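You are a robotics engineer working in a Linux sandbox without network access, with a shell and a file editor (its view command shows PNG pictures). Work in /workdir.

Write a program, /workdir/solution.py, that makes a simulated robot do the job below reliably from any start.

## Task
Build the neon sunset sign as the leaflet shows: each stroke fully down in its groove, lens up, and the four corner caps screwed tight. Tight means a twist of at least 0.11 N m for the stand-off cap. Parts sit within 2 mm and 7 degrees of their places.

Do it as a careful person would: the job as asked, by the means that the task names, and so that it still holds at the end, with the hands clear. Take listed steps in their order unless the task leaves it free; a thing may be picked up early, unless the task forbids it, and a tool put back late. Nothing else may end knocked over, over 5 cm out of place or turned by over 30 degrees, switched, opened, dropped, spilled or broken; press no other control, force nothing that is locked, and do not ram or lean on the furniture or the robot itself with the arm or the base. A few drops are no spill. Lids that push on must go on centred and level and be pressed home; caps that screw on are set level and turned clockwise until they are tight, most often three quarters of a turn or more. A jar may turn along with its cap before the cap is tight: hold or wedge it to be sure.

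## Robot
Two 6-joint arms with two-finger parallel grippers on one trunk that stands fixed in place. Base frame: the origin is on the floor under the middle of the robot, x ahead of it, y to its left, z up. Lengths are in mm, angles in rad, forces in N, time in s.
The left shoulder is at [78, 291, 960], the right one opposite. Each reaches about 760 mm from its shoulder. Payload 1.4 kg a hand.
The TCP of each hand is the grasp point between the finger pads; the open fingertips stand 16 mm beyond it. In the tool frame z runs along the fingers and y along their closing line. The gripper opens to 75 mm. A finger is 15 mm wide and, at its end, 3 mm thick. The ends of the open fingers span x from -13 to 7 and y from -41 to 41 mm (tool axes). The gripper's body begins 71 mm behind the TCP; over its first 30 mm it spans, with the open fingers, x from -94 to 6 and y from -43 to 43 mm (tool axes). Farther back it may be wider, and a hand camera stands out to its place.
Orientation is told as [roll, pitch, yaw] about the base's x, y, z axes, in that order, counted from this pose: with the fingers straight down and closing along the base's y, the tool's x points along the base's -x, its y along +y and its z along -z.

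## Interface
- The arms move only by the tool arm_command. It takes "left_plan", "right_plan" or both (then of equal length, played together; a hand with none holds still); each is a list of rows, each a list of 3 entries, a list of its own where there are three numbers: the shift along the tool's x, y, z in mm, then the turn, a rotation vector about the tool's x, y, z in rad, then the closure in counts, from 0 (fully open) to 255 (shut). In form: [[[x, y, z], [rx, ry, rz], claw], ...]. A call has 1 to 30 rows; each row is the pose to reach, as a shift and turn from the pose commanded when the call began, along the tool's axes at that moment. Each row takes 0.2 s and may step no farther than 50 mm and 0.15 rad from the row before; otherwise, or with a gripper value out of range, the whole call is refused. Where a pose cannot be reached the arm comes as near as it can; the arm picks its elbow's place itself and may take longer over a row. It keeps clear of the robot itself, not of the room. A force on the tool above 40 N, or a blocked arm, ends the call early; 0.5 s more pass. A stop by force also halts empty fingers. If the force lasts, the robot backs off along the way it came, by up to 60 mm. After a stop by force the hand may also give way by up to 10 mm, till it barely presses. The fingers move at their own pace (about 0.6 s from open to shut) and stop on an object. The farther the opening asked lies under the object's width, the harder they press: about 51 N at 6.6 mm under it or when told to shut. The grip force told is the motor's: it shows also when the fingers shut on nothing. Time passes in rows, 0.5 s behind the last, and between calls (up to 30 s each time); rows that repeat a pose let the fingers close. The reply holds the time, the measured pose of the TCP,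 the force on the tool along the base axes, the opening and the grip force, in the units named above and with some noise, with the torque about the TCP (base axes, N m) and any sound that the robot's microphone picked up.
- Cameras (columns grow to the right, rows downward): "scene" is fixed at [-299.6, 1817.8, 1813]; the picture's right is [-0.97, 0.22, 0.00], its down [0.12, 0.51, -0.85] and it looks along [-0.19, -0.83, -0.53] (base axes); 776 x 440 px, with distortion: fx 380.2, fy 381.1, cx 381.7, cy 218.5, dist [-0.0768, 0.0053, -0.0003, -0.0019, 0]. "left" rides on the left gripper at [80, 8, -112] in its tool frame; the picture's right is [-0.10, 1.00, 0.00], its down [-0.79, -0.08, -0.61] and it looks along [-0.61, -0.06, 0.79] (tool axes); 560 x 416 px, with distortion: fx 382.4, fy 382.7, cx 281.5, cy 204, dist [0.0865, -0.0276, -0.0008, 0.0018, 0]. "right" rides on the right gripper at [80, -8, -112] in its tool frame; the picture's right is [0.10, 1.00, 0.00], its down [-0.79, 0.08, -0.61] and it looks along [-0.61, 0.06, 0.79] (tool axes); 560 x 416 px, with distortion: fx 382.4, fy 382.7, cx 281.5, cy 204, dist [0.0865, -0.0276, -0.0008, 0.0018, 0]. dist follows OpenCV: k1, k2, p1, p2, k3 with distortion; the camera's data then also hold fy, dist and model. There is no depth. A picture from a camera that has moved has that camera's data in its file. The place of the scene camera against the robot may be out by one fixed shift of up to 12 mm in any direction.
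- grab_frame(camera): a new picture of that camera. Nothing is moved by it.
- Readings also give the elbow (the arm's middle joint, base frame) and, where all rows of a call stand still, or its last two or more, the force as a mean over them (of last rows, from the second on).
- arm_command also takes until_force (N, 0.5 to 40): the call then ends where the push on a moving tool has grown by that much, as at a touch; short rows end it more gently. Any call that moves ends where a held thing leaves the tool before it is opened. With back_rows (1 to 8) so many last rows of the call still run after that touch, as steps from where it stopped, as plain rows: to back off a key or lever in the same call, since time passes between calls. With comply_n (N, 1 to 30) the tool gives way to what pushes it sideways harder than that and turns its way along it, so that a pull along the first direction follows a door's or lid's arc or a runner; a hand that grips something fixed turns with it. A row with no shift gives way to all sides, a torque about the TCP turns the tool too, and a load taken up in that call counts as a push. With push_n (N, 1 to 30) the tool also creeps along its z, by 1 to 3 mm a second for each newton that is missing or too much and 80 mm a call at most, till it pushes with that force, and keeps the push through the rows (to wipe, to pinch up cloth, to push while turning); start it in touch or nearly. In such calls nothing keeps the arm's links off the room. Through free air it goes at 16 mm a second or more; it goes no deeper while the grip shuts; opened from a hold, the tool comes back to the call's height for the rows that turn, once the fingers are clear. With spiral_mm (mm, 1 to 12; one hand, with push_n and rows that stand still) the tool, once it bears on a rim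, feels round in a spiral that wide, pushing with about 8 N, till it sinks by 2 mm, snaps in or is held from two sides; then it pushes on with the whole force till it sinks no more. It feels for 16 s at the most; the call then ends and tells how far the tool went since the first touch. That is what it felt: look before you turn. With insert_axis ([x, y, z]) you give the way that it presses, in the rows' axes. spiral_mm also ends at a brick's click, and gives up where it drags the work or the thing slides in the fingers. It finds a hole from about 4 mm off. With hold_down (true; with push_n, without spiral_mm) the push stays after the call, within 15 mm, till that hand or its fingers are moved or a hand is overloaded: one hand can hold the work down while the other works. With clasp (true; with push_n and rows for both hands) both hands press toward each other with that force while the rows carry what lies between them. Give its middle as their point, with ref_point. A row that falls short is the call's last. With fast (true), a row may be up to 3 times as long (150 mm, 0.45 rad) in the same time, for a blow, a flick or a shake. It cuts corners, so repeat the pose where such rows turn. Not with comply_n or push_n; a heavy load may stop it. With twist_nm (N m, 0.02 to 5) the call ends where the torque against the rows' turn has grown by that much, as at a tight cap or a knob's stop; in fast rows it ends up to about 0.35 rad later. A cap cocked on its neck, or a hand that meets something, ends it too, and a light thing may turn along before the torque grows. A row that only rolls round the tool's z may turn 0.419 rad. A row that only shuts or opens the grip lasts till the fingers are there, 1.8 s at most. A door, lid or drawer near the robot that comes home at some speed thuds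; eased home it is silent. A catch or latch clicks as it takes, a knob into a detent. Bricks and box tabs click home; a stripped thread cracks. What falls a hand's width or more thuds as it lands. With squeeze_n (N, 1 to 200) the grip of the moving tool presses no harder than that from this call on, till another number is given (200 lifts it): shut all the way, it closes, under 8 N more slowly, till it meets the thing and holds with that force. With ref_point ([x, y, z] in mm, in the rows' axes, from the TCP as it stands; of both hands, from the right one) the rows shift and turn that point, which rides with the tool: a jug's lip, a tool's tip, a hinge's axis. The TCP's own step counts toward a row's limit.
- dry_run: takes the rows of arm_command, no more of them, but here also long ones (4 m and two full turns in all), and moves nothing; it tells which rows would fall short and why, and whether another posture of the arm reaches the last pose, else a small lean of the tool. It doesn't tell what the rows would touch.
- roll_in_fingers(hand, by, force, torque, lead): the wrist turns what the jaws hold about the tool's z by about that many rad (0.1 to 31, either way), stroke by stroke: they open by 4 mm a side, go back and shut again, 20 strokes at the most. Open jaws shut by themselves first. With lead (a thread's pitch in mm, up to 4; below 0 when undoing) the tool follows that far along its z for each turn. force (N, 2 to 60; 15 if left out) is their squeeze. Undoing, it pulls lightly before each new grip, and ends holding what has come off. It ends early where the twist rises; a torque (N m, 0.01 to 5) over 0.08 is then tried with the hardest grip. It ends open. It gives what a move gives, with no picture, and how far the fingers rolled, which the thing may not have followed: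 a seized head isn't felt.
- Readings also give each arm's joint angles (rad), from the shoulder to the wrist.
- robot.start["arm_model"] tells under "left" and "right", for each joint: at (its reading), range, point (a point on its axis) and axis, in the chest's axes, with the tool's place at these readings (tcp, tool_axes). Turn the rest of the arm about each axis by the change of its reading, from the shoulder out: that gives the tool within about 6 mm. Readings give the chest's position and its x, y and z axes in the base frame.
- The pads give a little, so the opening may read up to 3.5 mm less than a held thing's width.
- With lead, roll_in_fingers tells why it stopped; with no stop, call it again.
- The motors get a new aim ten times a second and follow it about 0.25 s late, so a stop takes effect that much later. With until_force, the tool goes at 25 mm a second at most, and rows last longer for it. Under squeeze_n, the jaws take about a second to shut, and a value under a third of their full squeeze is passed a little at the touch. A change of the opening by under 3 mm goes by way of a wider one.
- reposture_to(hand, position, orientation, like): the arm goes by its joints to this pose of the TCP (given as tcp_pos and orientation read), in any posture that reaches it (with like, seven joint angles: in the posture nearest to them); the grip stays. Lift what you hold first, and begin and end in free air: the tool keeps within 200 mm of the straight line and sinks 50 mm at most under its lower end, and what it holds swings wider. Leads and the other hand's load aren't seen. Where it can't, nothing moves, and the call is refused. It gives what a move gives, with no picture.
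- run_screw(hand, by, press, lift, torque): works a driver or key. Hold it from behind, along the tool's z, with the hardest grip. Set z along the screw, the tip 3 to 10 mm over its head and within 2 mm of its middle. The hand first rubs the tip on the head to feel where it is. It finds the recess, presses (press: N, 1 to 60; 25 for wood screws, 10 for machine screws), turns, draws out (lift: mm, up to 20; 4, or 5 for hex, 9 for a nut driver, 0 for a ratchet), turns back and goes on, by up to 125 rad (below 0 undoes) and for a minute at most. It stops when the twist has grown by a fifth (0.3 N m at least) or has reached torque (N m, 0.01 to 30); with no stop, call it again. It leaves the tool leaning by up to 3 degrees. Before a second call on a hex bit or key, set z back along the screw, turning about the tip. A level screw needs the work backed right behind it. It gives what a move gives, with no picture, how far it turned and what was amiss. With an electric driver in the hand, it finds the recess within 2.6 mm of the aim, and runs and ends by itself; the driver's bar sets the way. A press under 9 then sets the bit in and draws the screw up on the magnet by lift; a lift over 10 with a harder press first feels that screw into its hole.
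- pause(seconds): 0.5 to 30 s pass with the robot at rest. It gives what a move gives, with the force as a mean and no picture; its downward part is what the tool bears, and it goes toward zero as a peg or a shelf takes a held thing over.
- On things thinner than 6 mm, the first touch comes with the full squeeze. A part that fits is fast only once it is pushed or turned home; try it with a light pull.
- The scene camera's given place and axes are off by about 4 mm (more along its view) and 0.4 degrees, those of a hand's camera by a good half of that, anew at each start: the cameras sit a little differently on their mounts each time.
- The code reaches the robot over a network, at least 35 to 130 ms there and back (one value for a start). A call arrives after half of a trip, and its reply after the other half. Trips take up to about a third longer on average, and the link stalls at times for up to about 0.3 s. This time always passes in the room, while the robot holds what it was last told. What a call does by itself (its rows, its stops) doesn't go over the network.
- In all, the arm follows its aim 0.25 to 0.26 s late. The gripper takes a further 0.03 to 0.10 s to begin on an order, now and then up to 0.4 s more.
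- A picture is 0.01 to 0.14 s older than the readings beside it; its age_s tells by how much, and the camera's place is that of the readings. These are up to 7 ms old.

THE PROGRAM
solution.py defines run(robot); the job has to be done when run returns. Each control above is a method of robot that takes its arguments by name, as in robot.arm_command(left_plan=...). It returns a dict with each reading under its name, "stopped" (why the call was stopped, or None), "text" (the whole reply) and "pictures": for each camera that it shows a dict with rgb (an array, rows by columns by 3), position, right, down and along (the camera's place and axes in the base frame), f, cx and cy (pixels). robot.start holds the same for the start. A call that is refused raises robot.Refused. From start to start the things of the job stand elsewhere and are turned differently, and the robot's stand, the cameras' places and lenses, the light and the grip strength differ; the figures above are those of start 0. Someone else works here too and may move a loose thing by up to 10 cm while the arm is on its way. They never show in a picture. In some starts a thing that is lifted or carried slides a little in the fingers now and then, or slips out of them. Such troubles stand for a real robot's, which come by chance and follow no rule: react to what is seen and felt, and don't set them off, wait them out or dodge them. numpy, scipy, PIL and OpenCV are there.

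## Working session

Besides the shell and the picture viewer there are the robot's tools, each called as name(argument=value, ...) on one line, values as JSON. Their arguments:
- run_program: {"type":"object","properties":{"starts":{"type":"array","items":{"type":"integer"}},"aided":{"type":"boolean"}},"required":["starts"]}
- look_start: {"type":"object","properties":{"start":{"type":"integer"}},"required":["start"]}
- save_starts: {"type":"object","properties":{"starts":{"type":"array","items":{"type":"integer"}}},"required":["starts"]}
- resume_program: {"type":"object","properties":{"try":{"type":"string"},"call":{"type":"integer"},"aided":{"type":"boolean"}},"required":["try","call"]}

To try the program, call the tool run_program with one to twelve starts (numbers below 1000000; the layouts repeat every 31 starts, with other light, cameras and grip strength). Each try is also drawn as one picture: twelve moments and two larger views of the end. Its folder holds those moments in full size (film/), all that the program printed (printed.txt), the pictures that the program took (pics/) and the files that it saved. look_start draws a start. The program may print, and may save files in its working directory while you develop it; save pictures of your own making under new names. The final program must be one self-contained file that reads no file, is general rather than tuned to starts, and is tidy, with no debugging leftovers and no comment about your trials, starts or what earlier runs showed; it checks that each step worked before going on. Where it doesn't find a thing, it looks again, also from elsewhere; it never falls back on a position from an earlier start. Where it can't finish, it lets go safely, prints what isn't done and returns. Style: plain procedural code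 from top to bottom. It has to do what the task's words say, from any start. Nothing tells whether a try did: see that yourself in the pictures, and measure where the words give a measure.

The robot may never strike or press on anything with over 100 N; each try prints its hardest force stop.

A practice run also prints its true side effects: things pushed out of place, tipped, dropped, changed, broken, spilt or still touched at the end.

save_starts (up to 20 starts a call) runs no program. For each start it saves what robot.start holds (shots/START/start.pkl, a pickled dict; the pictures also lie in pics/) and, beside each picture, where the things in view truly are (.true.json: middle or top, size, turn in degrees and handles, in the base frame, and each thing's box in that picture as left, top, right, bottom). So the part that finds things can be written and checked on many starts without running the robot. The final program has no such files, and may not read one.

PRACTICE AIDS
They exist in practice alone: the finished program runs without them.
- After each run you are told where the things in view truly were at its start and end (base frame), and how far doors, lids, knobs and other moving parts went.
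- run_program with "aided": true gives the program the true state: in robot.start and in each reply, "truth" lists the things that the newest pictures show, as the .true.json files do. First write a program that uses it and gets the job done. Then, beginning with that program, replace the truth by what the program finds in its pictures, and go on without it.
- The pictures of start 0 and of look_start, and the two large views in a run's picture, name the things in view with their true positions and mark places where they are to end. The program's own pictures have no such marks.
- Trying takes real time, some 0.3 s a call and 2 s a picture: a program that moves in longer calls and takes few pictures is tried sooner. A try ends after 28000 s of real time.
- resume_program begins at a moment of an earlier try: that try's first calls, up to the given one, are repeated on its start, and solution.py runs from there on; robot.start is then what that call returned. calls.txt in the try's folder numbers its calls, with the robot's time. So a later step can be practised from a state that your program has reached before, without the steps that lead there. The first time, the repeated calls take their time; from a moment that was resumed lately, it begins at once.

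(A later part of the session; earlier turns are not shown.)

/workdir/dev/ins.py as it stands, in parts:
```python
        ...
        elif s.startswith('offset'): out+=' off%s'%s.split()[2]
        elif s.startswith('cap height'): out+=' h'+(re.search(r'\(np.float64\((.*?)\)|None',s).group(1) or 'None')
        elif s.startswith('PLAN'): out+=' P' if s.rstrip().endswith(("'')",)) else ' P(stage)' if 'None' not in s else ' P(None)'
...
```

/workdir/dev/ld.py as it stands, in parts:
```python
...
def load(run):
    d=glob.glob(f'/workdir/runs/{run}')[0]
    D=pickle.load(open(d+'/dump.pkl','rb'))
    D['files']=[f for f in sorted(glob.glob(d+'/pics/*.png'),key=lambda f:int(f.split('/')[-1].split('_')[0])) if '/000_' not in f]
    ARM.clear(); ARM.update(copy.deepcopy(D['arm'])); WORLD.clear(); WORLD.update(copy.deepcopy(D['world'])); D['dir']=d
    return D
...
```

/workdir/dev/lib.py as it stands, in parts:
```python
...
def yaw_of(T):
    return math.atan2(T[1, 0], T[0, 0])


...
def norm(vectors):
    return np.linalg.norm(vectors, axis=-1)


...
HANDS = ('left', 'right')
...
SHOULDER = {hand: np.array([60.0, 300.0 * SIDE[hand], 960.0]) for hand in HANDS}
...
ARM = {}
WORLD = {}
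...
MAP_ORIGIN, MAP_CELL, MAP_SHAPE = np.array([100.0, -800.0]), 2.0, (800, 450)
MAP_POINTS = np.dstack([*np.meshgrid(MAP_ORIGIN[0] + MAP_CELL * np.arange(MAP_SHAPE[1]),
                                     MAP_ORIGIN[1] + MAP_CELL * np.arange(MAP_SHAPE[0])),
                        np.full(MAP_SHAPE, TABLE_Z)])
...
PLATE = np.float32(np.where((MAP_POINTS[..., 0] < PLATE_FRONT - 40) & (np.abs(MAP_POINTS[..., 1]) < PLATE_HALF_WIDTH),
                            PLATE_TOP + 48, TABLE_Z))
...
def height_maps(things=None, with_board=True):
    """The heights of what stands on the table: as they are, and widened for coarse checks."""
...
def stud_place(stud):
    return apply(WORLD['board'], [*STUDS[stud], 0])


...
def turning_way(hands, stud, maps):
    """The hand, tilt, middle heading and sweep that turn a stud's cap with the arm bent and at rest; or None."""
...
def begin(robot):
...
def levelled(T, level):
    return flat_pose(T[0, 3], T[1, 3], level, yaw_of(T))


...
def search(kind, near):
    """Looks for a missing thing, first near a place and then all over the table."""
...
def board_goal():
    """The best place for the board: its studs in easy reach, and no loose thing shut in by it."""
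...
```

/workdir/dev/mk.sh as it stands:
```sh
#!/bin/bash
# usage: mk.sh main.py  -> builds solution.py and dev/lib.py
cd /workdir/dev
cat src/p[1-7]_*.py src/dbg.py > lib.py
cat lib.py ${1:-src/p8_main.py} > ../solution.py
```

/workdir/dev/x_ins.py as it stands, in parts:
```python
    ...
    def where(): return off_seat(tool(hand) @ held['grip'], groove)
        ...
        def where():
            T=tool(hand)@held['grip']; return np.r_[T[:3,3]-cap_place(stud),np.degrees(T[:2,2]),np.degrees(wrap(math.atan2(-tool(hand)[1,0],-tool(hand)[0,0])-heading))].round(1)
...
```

```bash
cd /workdir/runs; grep -h -A200 "TURNING 2 left" 027_start57/log.txt | sed 's/np.float64//g; s/(.neon[^)]*)//; s/(.long[^)]*)//; s/(.short[^)]*)//' | cut -c1-150 | head -64
```

```text
[582 c338 v101] TURNING 2 left [15.0, 144.0] 3.41
[587 c341 v102]   board [5.01, -1.64, 0.44] [-0.02, 0.0, -0.07] 39 0.87
[587 c341 v102]   cap [-0.07, 0.02, 0.0] 1.0 ('stand-off cap', [530.0, 158.0, 782.0], 180.0, 0, [775.0, 789.0]) [([429.0, 3.0], -89.0)]
[587 c341 v102]   settle [4.12, -1.11, -31.72] [0.34, 0.28, -0.03] [-1.0, 0.0, -5.0]
[590 c343 v102]   settle [0.39, 0.07, -0.21] [0.06, 0.08, -0.02] [-1.0, 1.0, -5.0]
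[598 c345 v102] TURN True 143.94 0.0 [0.01, 0.67, 2.41] 22.0 32.2
[603 c348 v102]   calm [4.0, -1.35, 4.03] 0.68
[604 c349 v102]   settle [-1.55, -0.37, -3.62] [0.05, -0.07, 0.19] [-2.0, -0.0, -4.0]
[606 c351 v102]   settle [-0.81, -0.64, 0.28] [-0.07, -0.24, 0.13] [-1.0, -1.0, -3.0]
[614 c353 v102] TURN True 143.84 143.94 [-0.11, 1.01, 1.17] 21.7 32.5
[618 c356 v102]   calm [2.89, -0.66, 1.04] 0.69
[620 c358 v103]   cap [0.46, -0.93, 0.0] 0.9 ('stand-off cap', [529.0, 158.0, 781.0], -105.0, 0, [774.0, 788.0]) [([428.0, 3.0], -89.0)]
[620 c358 v103]   settle [1.11, -3.12, -0.68] [-0.33, -0.54, 0.31] [1.0, -2.0, -1.0]
[622 c360 v103]   settle [-0.7, 0.01, 0.92] [-0.09, 0.13, -0.16] [-0.0, -2.0, 0.0]
[631 c362 v103] TURN True 144.42 287.77 [-0.92, 0.09, 1.54] 21.9 30.0
[635 c365 v103]   calm [4.56, -2.54, 4.97] 0.67
[637 c366 v103]   settle [-1.03, -0.88, -3.42] [0.12, -0.25, 0.18] [-1.0, -1.0, -3.0]
[638 c367 v103]   settle [0.21, -1.17, 2.05] [0.06, -0.42, 0.26] [0.0, -1.0, -1.0]
[646 c369 v103] TURN True 143.6 432.2 [-0.18, -0.68, 4.42] 21.8 28.8
[650 c372 v103]   calm [3.15, -0.78, 1.94] 0.68
[652 c374 v104]   cap [-0.8, -0.16, 0.01] 0.95 ('stand-off cap', [529.0, 158.0, 780.0], -37.0, 0, [773.0, 787.0]) [([428.0, 3.0], -89.0)]
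[652 c374 v104]   settle [-2.33, -2.11, -4.03] [-0.24, 0.01, 0.13] [-2.0, -2.0, -4.0]
[654 c376 v104]   settle [0.85, 0.08, 2.35] [0.02, -0.01, -0.16] [-1.0, -2.0, -2.0]
[655 c377 v104]   settle [0.75, 0.19, 2.05] [0.02, -0.01, -0.16] [-1.0, -2.0, 0.0]
[662 c379 v104] TURN True 143.8 575.8 [-0.62, -1.82, 2.76] 22.5 29.5
[667 c382 v104]   calm [0.9, -0.58, -0.18] 0.71
[668 c383 v104]   settle [1.0, -1.93, 1.3] [-0.14, -0.52, 0.13] [1.0, -2.0, 1.0]
[676 c385 v104] TURN True 143.31 719.6 [0.06, -0.6, 1.65] 22.1 32.5
[680 c388 v104]   calm [1.34, -0.27, 1.34] 0.68
[682 c390 v105]   cap [-0.02, 0.88, 0.01] 0.88 ('stand-off cap', [528.0, 158.0, 780.0], 36.0, 0, [773.0, 787.0]) [([428.0, 4.0], -89.0)]
[682 c390 v105]   settle [-0.14, -0.81, -2.18] [-0.41, -0.47, 0.3] [-0.0, -2.0, -2.0]
[690 c392 v105] TURN True 143.93 862.91 [0.38, 0.84, 1.6] 21.5 29.2
[695 c395 v105]   calm [1.2, -0.8, 1.12] 0.7
[696 c396 v105]   settle [-0.58, -1.08, -1.53] [-0.07, -0.24, 0.13] [-1.0, -1.0, -2.0]
[704 c398 v105] TURN True 143.47 1006.84 [0.08, 0.88, -0.59] 21.7 29.6
[709 c401 v105]   calm [1.14, -0.17, 1.13] 0.69
[710 c403 v106]   cap [-0.48, 0.05, 0.01] 0.82 ('stand-off cap', [528.0, 158.0, 779.0], 110.0, 0, [772.0, 786.0]) [([428.0, 4.0], -89.0)]
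[710 c403 v106]   settle [-3.4, 0.37, -4.63] [0.23, 0.35, 0.07] [-3.0, 0.0, -5.0]
[712 c405 v106]   settle [2.16, -1.25, 3.89] [0.1, -0.22, 0.06] [-1.0, -1.0, -1.0]
[715 c407 v106]   settle [2.77, -1.61, 3.88] [-0.04, -0.39, 0.12] [-0.0, -1.0, 3.0]
[717 c409 v106]   settle [0.31, -0.12, -2.26] [-0.03, -0.4, 0.12] [-0.0, -1.0, 1.0]
[725 c411 v106] TURN True 144.0 1150.31 [-0.57, -0.98, -1.66] 21.7 32.2
[730 c414 v106]   calm [0.84, 0.07, 0.6] 0.72
[731 c415 v106]   settle [-3.04, -0.19, -3.08] [0.09, 0.45, 0.17] [-3.0, -0.0, -3.0]
[733 c417 v106]   settle [2.0, -1.37, 1.99] [-0.11, -0.53, -0.16] [-1.0, -2.0, -1.0]
[742 c419 v106] TEXT stopped in row 21 (left hand): the torque grew by the amount asked; the commanded pose is now the measured one
[742 c419 v106] STOPPED stopped in row 21 (left hand): the torque grew by the amount asked; the commanded pose is now the measured one
[742 c419 v106] TURN False 139.72 1294.31 [0.63, -1.93, 2.09] 22.1 29.1
[747 c422 v106]   calm [1.0, -0.15, 0.4] 0.7
[748 c424 v107]   cap [-0.52, 0.58, 0.0] 0.8 ('stand-off cap', [528.0, 159.0, 778.0], -174.0, 0, [771.0, 785.0]) [([428.0, 4.0], -89.0)]
[749 c425 v107]   settle [-2.6, 0.24, -2.53] [0.05, 0.16, -0.18] [-2.0, -0.0, -3.0]
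[751 c427 v107]   settle [1.34, -0.36, 2.15] [-0.06, -0.09, -0.13] [-1.0, -1.0, -0.0]
[754 c429 v107] TEXT stopped in row 3 (left hand): the torque grew by the amount asked; the commanded pose is now the measured one
[754 c429 v107] STOPPED stopped in row 3 (left hand): the torque grew by the amount asked; the commanded pose is now the measured one
[754 c429 v107] TURN False 7.84 1434.03 [0.61, -2.34, 2.29] 21.7 29.4
[757 c433 v108]   board [0.05, 1.14, 0.1] [-0.04, -0.02, 0.46] 35 0.97
[757 c433 v108]   cap height True ((-0.1), (0.95)) ('stand-off cap', [528.0, 159.0, 778.0], -176.0, 0, [771.0, 785.0])
[757 c433 v108] STUD 3
[757 c433 v108] PLAN cap ('left', 9.0, [505.0, 352.0, 740.0], 'tilt', 50, 'skew', 0, '')
[763 c437 v108]   calm [5.11, -1.19, 3.11] 1.64
[765 c439 v109]   refit cap [2.5, -7.86, 0.23] 0.0 15 0.38 1.12
[765 c439 v109]   settle [9.37, -7.11, -21.08] [0.04, -1.16, 0.24] [7.0, 1.0, 4.0]
[767 c440 v109]   settle [-5.21, -1.76, -4.99] [0.16, 0.93, -0.09] [2.0, -1.0, -1.0]
[768 c441 v109]   settle [-3.31, 0.05, -0.85] [0.05, 0.37, -0.1] [-2.0, -1.0, -2.0]
```

```bash
cd /workdir/runs; grep -h -A400 "TURNING 3 right" 027_start43/log.txt | sed 's/np.float64//g; s/(.neon[^)]*)//; s/(.long[^)]*)//; s/(.short[^)]*)//' | grep -v "calm\|TEXT" | cut -c1-150 | head -70
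```

```text
[913 c556 v126] TURNING 3 right [35.0, 128.0] 6.04
[919 c559 v127]   board [2.79, 0.78, 0.63] [0.3, 0.01, -0.21] 363 0.84
[919 c559 v127]   cap [-0.15, 0.39, 0.0] 1.0 ('stand-off cap', [569.0, -101.0, 782.0], 64.0, 0, [775.0, 789.0]) [([474.0, 57.0], -93.0)]
[919 c559 v127]   settle [2.36, 2.14, -26.97] [0.45, -0.01, 0.22] [-0.0, 1.0, -1.0]
[922 c561 v127]   settle [0.51, 0.41, -1.98] [-0.07, -0.13, 0.06] [0.0, 1.0, -3.0]
[929 c563 v127] TURN True 127.87 0.0 [11.06, 6.33, 14.8] 21.8 30.6
[935 c569 v128]   cap [2.71, 0.24, 0.0] 1.0 ('stand-off cap', [572.0, -100.0, 782.0], -26.0, 0, [775.0, 789.0]) [([475.0, 57.0], -92.0)]
[935 c569 v128]   settle [3.94, -1.76, 3.86] [0.32, -0.66, 0.04] [1.0, -2.0, 4.0]
[939 c572 v128]   settle [0.69, 1.59, 0.52] [0.06, 0.04, 0.2] [2.0, -0.0, 4.0]
[947 c574 v128] TURN True 127.16 127.87 [13.73, 4.22, 17.26] 22.1 30.5
[954 c580 v129]   cap [4.78, 2.66, 0.0] 1.0 ('stand-off cap', [576.0, -99.0, 782.0], -128.0, 0, [775.0, 789.0]) [([478.0, 57.0], -92.0)]
[954 c580 v129]   settle [0.87, 0.05, 3.83] [-0.07, 0.47, 0.2] [-4.0, -3.0, 4.0]
[956 c582 v129]   settle [3.28, 1.21, 1.23] [0.07, 0.13, 0.15] [-1.0, -1.0, 5.0]
[960 c585 v129]   settle [-0.85, 0.54, 3.14] [0.01, 0.04, 0.08] [-7.0, -2.0, 2.0]
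[963 c588 v129]   settle [3.1, 2.34, 3.09] [0.26, -0.93, -0.28] [-9.0, -2.0, -3.0]
[965 c590 v129] STOPPED stopped in row 3 (right hand): the torque grew by the amount asked; the commanded pose is now the measured one
[965 c590 v129] TURN False 8.39 255.02 [-16.84, -1.71, -25.02] 22.3 32.5
[968 c591 v129] STOPPED None
[969 c592 v129] STOPPED stopped in row 2 (right hand): the force on the tool passed its limit at 40 N (the readings are from after the stop); the comm
[971 c595 v130]   board [-1.37, 0.39, 1.27] [-0.0, 0.22, 1.32] 47 0.13
[972 c596 v130]   settle [16.74, 3.41, -0.29] [-0.55, -1.72, 6.39] [1.0, -0.0, -1.0]
[977 c600 v130]   settle [-4.73, -3.83, 3.16] [-0.82, 0.68, 0.61] [-8.0, -5.0, -4.0]
[980 c602 v130]   settle [3.26, 1.21, 3.31] [0.24, -0.31, -0.66] [-7.0, -4.0, -3.0]
[983 c605 v130]   settle [8.36, 2.2, 3.99] [0.46, -1.19, -0.31] [-10.0, -5.0, -13.0]
[986 c607 v130] STOPPED stopped in row 3 (right hand): the torque grew by the amount asked; the commanded pose is now the measured one
[986 c607 v130] TURN False 9.12 266.48 [-14.09, -4.11, -20.01] 22.0 32.3
[996 c614 v131]   locate (646, 0.93, [486.0, 63.3, 770.1], -91.7, 0.1) [([475.0, 54.0], -93.0)]
[996 c615 v132]   board [0.02, 0.0, 0.28] [-0.04, -0.04, 0.0] 646 0.93
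[996 c615 v132]   cap height True None 
[1001 c618 v133]   board [1.3, -2.37, -0.22] [0.26, 0.02, -0.16] 377 0.88
[1001 c618 v133]   cap height True ((3.3), (0.98)) ('stand-off cap', [571.0, -104.0, 782.0], -148.0, 0, [775.0, 789.0])
[1001 c618 v133] TURNING 3 right [35.0, 128.0] 6.15
[1007 c622 v134]   board [2.48, 0.97, 0.76] [0.29, 0.02, -0.03] 379 0.86
[1007 c622 v134]   cap [-0.15, -0.69, -0.0] 1.0 ('stand-off cap', [571.0, -104.0, 782.0], -148.0, 0, [775.0, 789.0]) [([475.0, 54.0], -93.0)]
[1007 c622 v134]   settle [2.33, 0.57, -27.97] [0.3, 0.06, -0.07] [-0.0, 0.0, -2.0]
[1010 c624 v134]   settle [0.12, 0.08, -1.77] [-0.13, -0.13, -0.03] [-0.0, 0.0, -4.0]
[1018 c626 v134] TURN True 127.54 0.0 [11.59, 3.64, 11.45] 21.5 29.8
[1024 c631 v135]   cap [1.15, -1.1, -0.0] 0.98 ('stand-off cap', [573.0, -103.0, 781.0], 95.0, 0, [774.0, 788.0]) [([477.0, 54.0], -92.0)]
[1024 c631 v135]   settle [2.96, -3.91, 3.94] [0.01, -0.38, -0.19] [2.0, -3.0, 4.0]
[1026 c633 v135]   settle [-1.4, 1.18, -3.04] [-0.21, 0.12, 0.13] [0.0, -2.0, 1.0]
[1028 c634 v135]   settle [0.14, 1.42, -0.2] [-0.12, -0.03, 0.15] [2.0, -1.0, 1.0]
[1035 c636 v135] TURN True 127.5 127.54 [13.62, 1.55, 12.41] 21.7 31.1
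[1041 c641 v136]   cap [0.9, 0.53, -0.0] 1.0 ('stand-off cap', [574.0, -103.0, 781.0], -25.0, 0, [774.0, 788.0]) [([477.0, 54.0], -92.0)]
[1041 c641 v136]   settle [3.98, -1.84, 3.09] [-0.04, -0.71, 0.09] [3.0, -2.0, 3.0]
[1044 c643 v136]   settle [0.78, 1.19, 1.71] [0.02, -0.29, 0.16] [4.0, -1.0, 5.0]
[1050 c645 v136] TURN True 127.61 255.04 [16.04, 3.14, 17.96] 21.6 29.9
[1056 c650 v137]   cap [1.64, 0.71, -0.0] 1.0 ('stand-off cap', [575.0, -103.0, 781.0], -139.0, 0, [774.0, 788.0]) [([478.0, 53.0], -92.0)]
[1056 c650 v137]   settle [0.18, -1.85, 3.94] [-0.36, 0.28, -0.18] [-1.0, -2.0, 4.0]
[1058 c652 v137]   settle [3.27, -0.36, 1.43] [-0.15, -0.36, -0.2] [1.0, -1.0, 5.0]
[1062 c655 v137]   settle [-1.23, -0.58, -5.75] [0.02, 0.18, -0.02] [0.0, -2.0, -0.0]
[1064 c657 v137]   settle [0.09, -0.56, -1.73] [0.06, 0.04, -0.01] [1.0, -2.0, -2.0]
[1071 c659 v137] TURN True 127.64 382.65 [16.76, 4.77, 17.45] 21.6 31.8
[1078 c665 v138]   cap [0.91, -0.43, 0.0] 0.92 ('stand-off cap', [576.0, -103.0, 780.0], 120.0, 0, [773.0, 787.0]) [([478.0, 53.0], -92.0)]
[1078 c665 v138]   settle [-6.63, -7.06, -12.06] [-1.1, 2.12, -0.15] [-7.0, -6.0, -12.0]
[1081 c667 v138]   settle [-6.02, -5.82, -11.91] [-1.59, 2.07, -0.47] [-13.0, -12.0, -23.0]
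[1083 c668 v138] TURN False 0.0 510.28 [-0.59, -5.53, -11.34] 0.0 41.6
[1090 c674 v139]   board [-0.62, 2.85, 0.81] [0.32, -0.01, 0.66] 391 0.85
[1090 c674 v139]   cap [-0.17, 0.16, 0.0] 1.0 ('stand-off cap', [574.0, -104.0, 780.0], 119.0, 0, [773.0, 787.0]) [([477.0, 54.0], -92.0)]
[1090 c674 v139]   settle [7.73, 6.24, -25.74] [0.01, -0.47, -0.09] [3.0, 1.0, 0.0]
[1095 c677 v139]   settle [-7.48, -1.12, -12.49] [-0.47, 1.45, 0.01] [-4.0, 0.0, -12.0]
[1098 c679 v139]   settle [-4.33, -0.16, -11.54] [-0.61, 1.47, 0.41] [-9.0, -0.0, -23.0]
[1100 c680 v139] TURN False 0.0 521.74 [4.3, -0.73, -5.3] 0.1 0.7
[1106 c685 v140]   board [-1.29, 0.46, 0.42] [0.25, 0.04, 0.08] 382 0.85
[1106 c685 v140]   cap [-0.12, 0.43, 0.0] 1.0 ('stand-off cap', [574.0, -103.0, 780.0], 118.0, 0, [773.0, 787.0]) [([477.0, 54.0], -92.0)]
[1106 c685 v140]   settle [3.87, 2.96, -30.2] [-0.22, 0.21, 0.19] [-0.0, 0.0, -4.0]
[1109 c687 v140]   settle [1.1, 0.68, 1.26] [-0.1, -0.28, -0.02] [1.0, 1.0, -2.0]
[1116 c689 v140] TURN True 127.86 533.2 [16.38, 8.52, 19.02] 22.3 30.8
[1117 c690 v140] STOPPED None
[1120 c691 v140] STOPPED None
[1124 c696 v141]   cap [-2.45, -2.0, 0.01] 0.7 ('stand-off cap', [574.0, -102.0, 780.0], -5.0, 0, [773.0, 787.0]) [([477.0, 54.0], -92.0)]
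```

```bash
cd /workdir/runs; for r in 027_*; do echo == $r; grep -h "TURNING\|TURN " $r/log.txt | python3 -c "
import sys,re
out=''
for l in sys.stdin:
    if 'TURNING' in l: out+='\n'+l.split('] ',1)[1].strip()+' :'
    else:
        m=eval(re.search(r'\[[-0-9., ]+\]',l.split('] ',1)[1])[0]); out+=' %.0f%s'%(sum(x*x for x in m)**.5,'' if 'True' in l else 'F')
print(out.strip())"; done; grep -h -A22 "STUD 3" 027_start57/log.txt | cut -c1-130 | tail -18;  grep -h "PLAN\|closed\|NOT ON" 027_start57/log.txt | tail -16 | cut -c1-130
```

```text
== 027_start33
TURNING 3 right [15.0, 148.0] 2.49 : 3 1 1 1 1 2 2 0 2 2F 2F
TURNING 2 left [8.0, 144.0] 1.8 : 3 4 3 3 3 3 3 4 4 4 2F 0F
== 027_start42
TURNING 1 left [15.0, 148.0] 1.97 : 4 4 1 1 1 1 0 1 2 3F 2F
TURNING 0 right [15.0, 148.0] 2.03 : 1 1 2 2 1 2 2 2 3 1F 2F
== 027_start43
TURNING 2 left [15.0, 96.0] 5.43 : 2 1 2 3 2 1 3 1 2 2 2 1 6 2 2 3F 3F
TURNING 3 right [35.0, 128.0] 6.04 : 20 22 30F 25F
TURNING 3 right [35.0, 128.0] 6.15 : 17 18 24 25 13F 7F 27 16 27 29F 12F 28 26F 10F 22 12F 26 45F 12F
TURNING 3 right [22.0, 96.0] 5.93 : 4 2F 13F 9F 36F 10F 21F 17F
== 027_start44
TURNING 3 right [8.0, 144.0] 1.8 : 3 2 2 2 2 3 3 2 2 2 3F 3F
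TURNING 2 left [15.0, 148.0] 2.54 : 1 1 1 3 1 1 1 1 2 1F 2F
== 027_start45
TURNING 3 right [8.0, 144.0] 1.81 : 3 3 2 3 2 2 3 2 3 3 3F 2F
TURNING 2 left [8.0, 144.0] 1.78 : 3 3 3 2 3 3 5 3 3 3 1F 1F
== 027_start57
TURNING 2 left [15.0, 144.0] 3.41 : 3 2 2 4 3 2 2 1 2 3F 3F
TURNING 3 right [15.0, 148.0] 2.44 : 1 1 2 2 2 1 3 1 3 1F 3F
[767 c440 v109]   settle [-5.21, -1.76, -4.99] [0.16, 0.93, -0.09] [2.0, -1.0, -1.0]
[768 c441 v109]   settle [-3.31, 0.05, -0.85] [0.05, 0.37, -0.1] [-2.0, -1.0, -2.0]
[768 c442 v110]   refit cap [0.65, 2.76, -0.72] -0.0 33 0.82 0.42
[768 c442 v110]   settle [-2.66, 2.81, -16.57] [0.04, 0.36, -0.1] [-2.0, -1.0, -2.0]
[770 c443 v110]   settle [-0.16, 1.83, -1.48] [0.02, 0.3, -0.19] [-2.0, 1.0, -4.0]
[771 c444 v110]   settle [0.55, 1.69, 1.19] [-0.02, 0.17, -0.25] [-1.0, 1.0, -3.0]
[772 c445 v110] closed 0.0 38.8 level 739.51 miss [0.45, 1.59, 1.75]
[777 c448 v110] PLAN cap ('left', 9.1, [412.0, 496.0, 740.0], 'tilt', 50, 'skew', 0, '')
[783 c450 v111]   refit cap [-2.16, 1.79, -0.28] -0.0 37 0.92 0.43
[783 c450 v111]   settle [-3.57, 1.2, -27.57] [-0.27, -0.03, 0.24] [-1.0, -1.0, -2.0]
[785 c451 v111]   settle [0.57, 0.45, -0.17] [0.05, -0.27, -0.14] [-1.0, -0.0, -2.0]
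[785 c452 v112]   refit cap [-0.61, 0.89, -0.25] 0.0 37 0.92 0.43
[785 c452 v112]   settle [-0.05, 1.35, -15.42] [0.01, -0.32, -0.14] [-1.0, -0.0, -2.0]
[787 c453 v112]   settle [1.09, -0.08, 0.03] [-0.03, -0.04, -0.22] [-0.0, -0.0, -2.0]
[788 c454 v112] closed 0.0 34.8 level 739.47 miss [0.55, -0.57, -0.17]
[793 c457 v112] PLAN cap ('left', 9.1, [508.0, 347.0, 740.0], 'tilt', 50, 'skew', 0, '')
[796 c459 v113]   take_in cap []
[796 c459 v113] SEARCH cap [508.15, 346.81, 739.51]
[777 c448 v110] PLAN cap ('left', 9.1, [412.0, 496.0, 740.0], 'tilt', 50, 'skew', 0, '')
[788 c454 v112] closed 0.0 34.8 level 739.47 miss [0.55, -0.57, -0.17]
[793 c457 v112] PLAN cap ('left', 9.1, [508.0, 347.0, 740.0], 'tilt', 50, 'skew', 0, '')
[812 c468 v116] PLAN cap ('left', 9.0, [517.0, 375.0, 740.0], 'tilt', 50, 'skew', 0, '')
[823 c474 v118] closed 0.1 38.1 level 739.24 miss [-0.34, -0.24, 0.06]
[828 c477 v118] PLAN cap ('left', 9.0, [514.0, 384.0, 739.0], 'tilt', 50, 'skew', 0, '')
[850 c488 v122] PLAN cap ('left', 9.0, [536.0, 350.0, 740.0], 'tilt', 50, 'skew', 0, '')
[862 c494 v124] closed 0.0 38.8 level 739.22 miss [-0.72, -0.73, -0.13]
[866 c497 v124] PLAN cap ('left', 9.1, [533.0, 358.0, 739.0], 'tilt', 50, 'skew', 0, '')
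[888 c508 v128] PLAN cap ('left', 9.0, [590.0, 276.0, 740.0], 'tilt', 50, 'skew', 0, '')
[898 c514 v130] closed 0.1 38.5 level 739.06 miss [0.12, -1.32, 1.24]
[902 c517 v130] PLAN cap ('left', 9.1, [581.0, 283.0, 739.0], 'tilt', 50, 'skew', 0, '')
[924 c530 v134] PLAN cap ('left', 3.1, [607.0, 269.0, 740.0], 'tilt', 29, 'skew', 0, [340.0, -224.0])
[942 c544 v136] closed 20.9 50.2 level 739.96 miss [-0.16, 0.37, -0.29]
[955 c552 v138] PLAN cap ('right', 1.8, [340.0, -223.0, 740.0], 'tilt', 15, 'skew', 0, '')
[969 c559 v140] closed 21.5 49.8 level 740.72 miss [-1.19, 0.44, -0.12]
```

```bash
cd /workdir/dev; ./mk.sh; cat > t.py <<'E'
from ld import *
import types
lib.log=lambda *a:None
LL=pickle.load(open('layouts.pkl','rb'))
for s in range(31):
    L=LL[s]
    begin(types.SimpleNamespace(start=pickle.load(open(f'/workdir/shots/{s}/start.pkl','rb'))))
    WORLD.update(board=levelled(L['board'],770),fixtures=np.maximum(PLATE,np.where(MAP_POINTS[...,0]<200,740,L['fixtures'])).astype(np.float32),table=L['table'],unseen=L['unseen'],things=[])
    for h in HANDS: ARM[h]['errors']=L['errors'][h]
    WORLD['board']=board_goal(); WORLD['filled']=set(range(16)); maps=height_maps()
    edge=MAP_ORIGIN[0]+2*np.argmax(L['table'][400])
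    o=[]
    for k in sorted(range(4),key=lambda k:-stud_place(k)[0])[:2]:
        w=turning_way(HANDS,k,maps); o.append((int(min(norm((stud_place(k)-SHOULDER[h])[:2]) for h in HANDS)),)+((round(math.degrees(w['tilt'])),round(math.degrees(w['sweep'])),round(float(w['cost']),1)) if w else ()))
    print(s,'edge',int(edge),WORLD['board'][:2,3].round(),round(math.degrees(yaw_of(WORLD['board']))),o)
E
python3 t.py
```

```text
0 edge 234 [426. -30.] -88 [(490, 15, 148, 2.2), (494, 8, 112, 3.2)]
1 edge 224 [418.  55.] -93 [(477, 8, 148, 1.9), (495, 15, 148, 2.3)]
2 edge 170 [417.   3.] -93 [(492, 8, 100, 3.3), (473, 8, 144, 1.8)]
3 edge 232 [423. -62.] -82 [(495, 15, 148, 2.3), (486, 8, 136, 2.4)]
4 edge 190 [423. -86.] -85 [(485, 15, 148, 2.0), (503, 8, 120, 3.5)]
5 edge 196 [399. -70.] -94 [(504, 8, 128, 3.4), (436, 8, 144, 1.8)]
6 edge 222 [423. -84.] -81 [(494, 15, 148, 2.3), (490, 8, 128, 2.7)]
7 edge 236 [425. -66.] -83 [(495, 15, 148, 2.3), (490, 8, 124, 2.7)]
8 edge 284 [432. -10.] -90 [(495, 15, 144, 2.3), (499, 15, 116, 3.6)]
9 edge 190 [429.  30.] -93 [(493, 15, 148, 2.3), (496, 15, 148, 2.4)]
10 edge 234 [422. -22.] -85 [(495, 15, 148, 2.3), (479, 8, 116, 2.4)]
11 edge 268 [427.  37.] 87 [(492, 15, 144, 2.1), (494, 15, 148, 2.3)]
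12 edge 334 [484.   3.] -91 [(549, 22, 60, 8.0), (544, 22, 136, 5.6)]
13 edge 186 [ 406. -118.] -84 [(466, 8, 144, 1.8), (501, 8, 132, 3.2)]
14 edge 136 [357.  97.] -89 [(470, 8, 144, 1.8), (401, 8, 108, 2.3)]
15 edge 280 [427.  18.] -92 [(492, 8, 144, 2.6), (492, 15, 148, 2.2)]
16 edge 276 [428. -11.] -89 [(492, 15, 148, 2.2), (493, 8, 112, 3.0)]
17 edge 236 [427. -49.] 94 [(493, 15, 148, 2.2), (495, 15, 148, 2.3)]
18 edge 188 [426. -62.] -89 [(480, 8, 148, 2.0), (509, 8, 124, 3.7)]
19 edge 268 [ 468. -236.] -179 [(564, 35, 96, 6.3), (584, 29, 88, 6.6)]
20 edge 278 [427.  -1.] -90 [(493, 8, 108, 3.2), (490, 15, 148, 2.2)]
21 edge 238 [429.  13.] -91 [(492, 8, 108, 3.1), (495, 15, 148, 2.3)]
22 edge 176 [423.   2.] -92 [(492, 8, 100, 3.3), (484, 15, 144, 2.0)]
23 edge 178 [406. -81.] -84 [(470, 8, 148, 1.8), (486, 8, 128, 2.5)]
24 edge 226 [413. -93.] -83 [(478, 8, 148, 1.9), (494, 8, 136, 2.8)]
25 edge 196 [433.  42.] -89 [(515, 15, 148, 3.4), (485, 8, 100, 2.9)]
26 edge 294 [440.   5.] -91 [(507, 8, 112, 3.9), (502, 15, 148, 2.6)]
27 edge 238 [415.  21.] -94 [(488, 8, 100, 3.1), (474, 8, 148, 1.8)]
28 edge 284 [431.  -2.] -90 [(496, 15, 148, 2.3), (495, 8, 112, 3.2)]
29 edge 226 [412. -88.] -83 [(477, 8, 148, 1.9), (490, 8, 144, 2.5)]
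30 edge 216 [443.  43.] -91 [(501, 8, 104, 3.7), (517, 15, 144, 3.4)]
```

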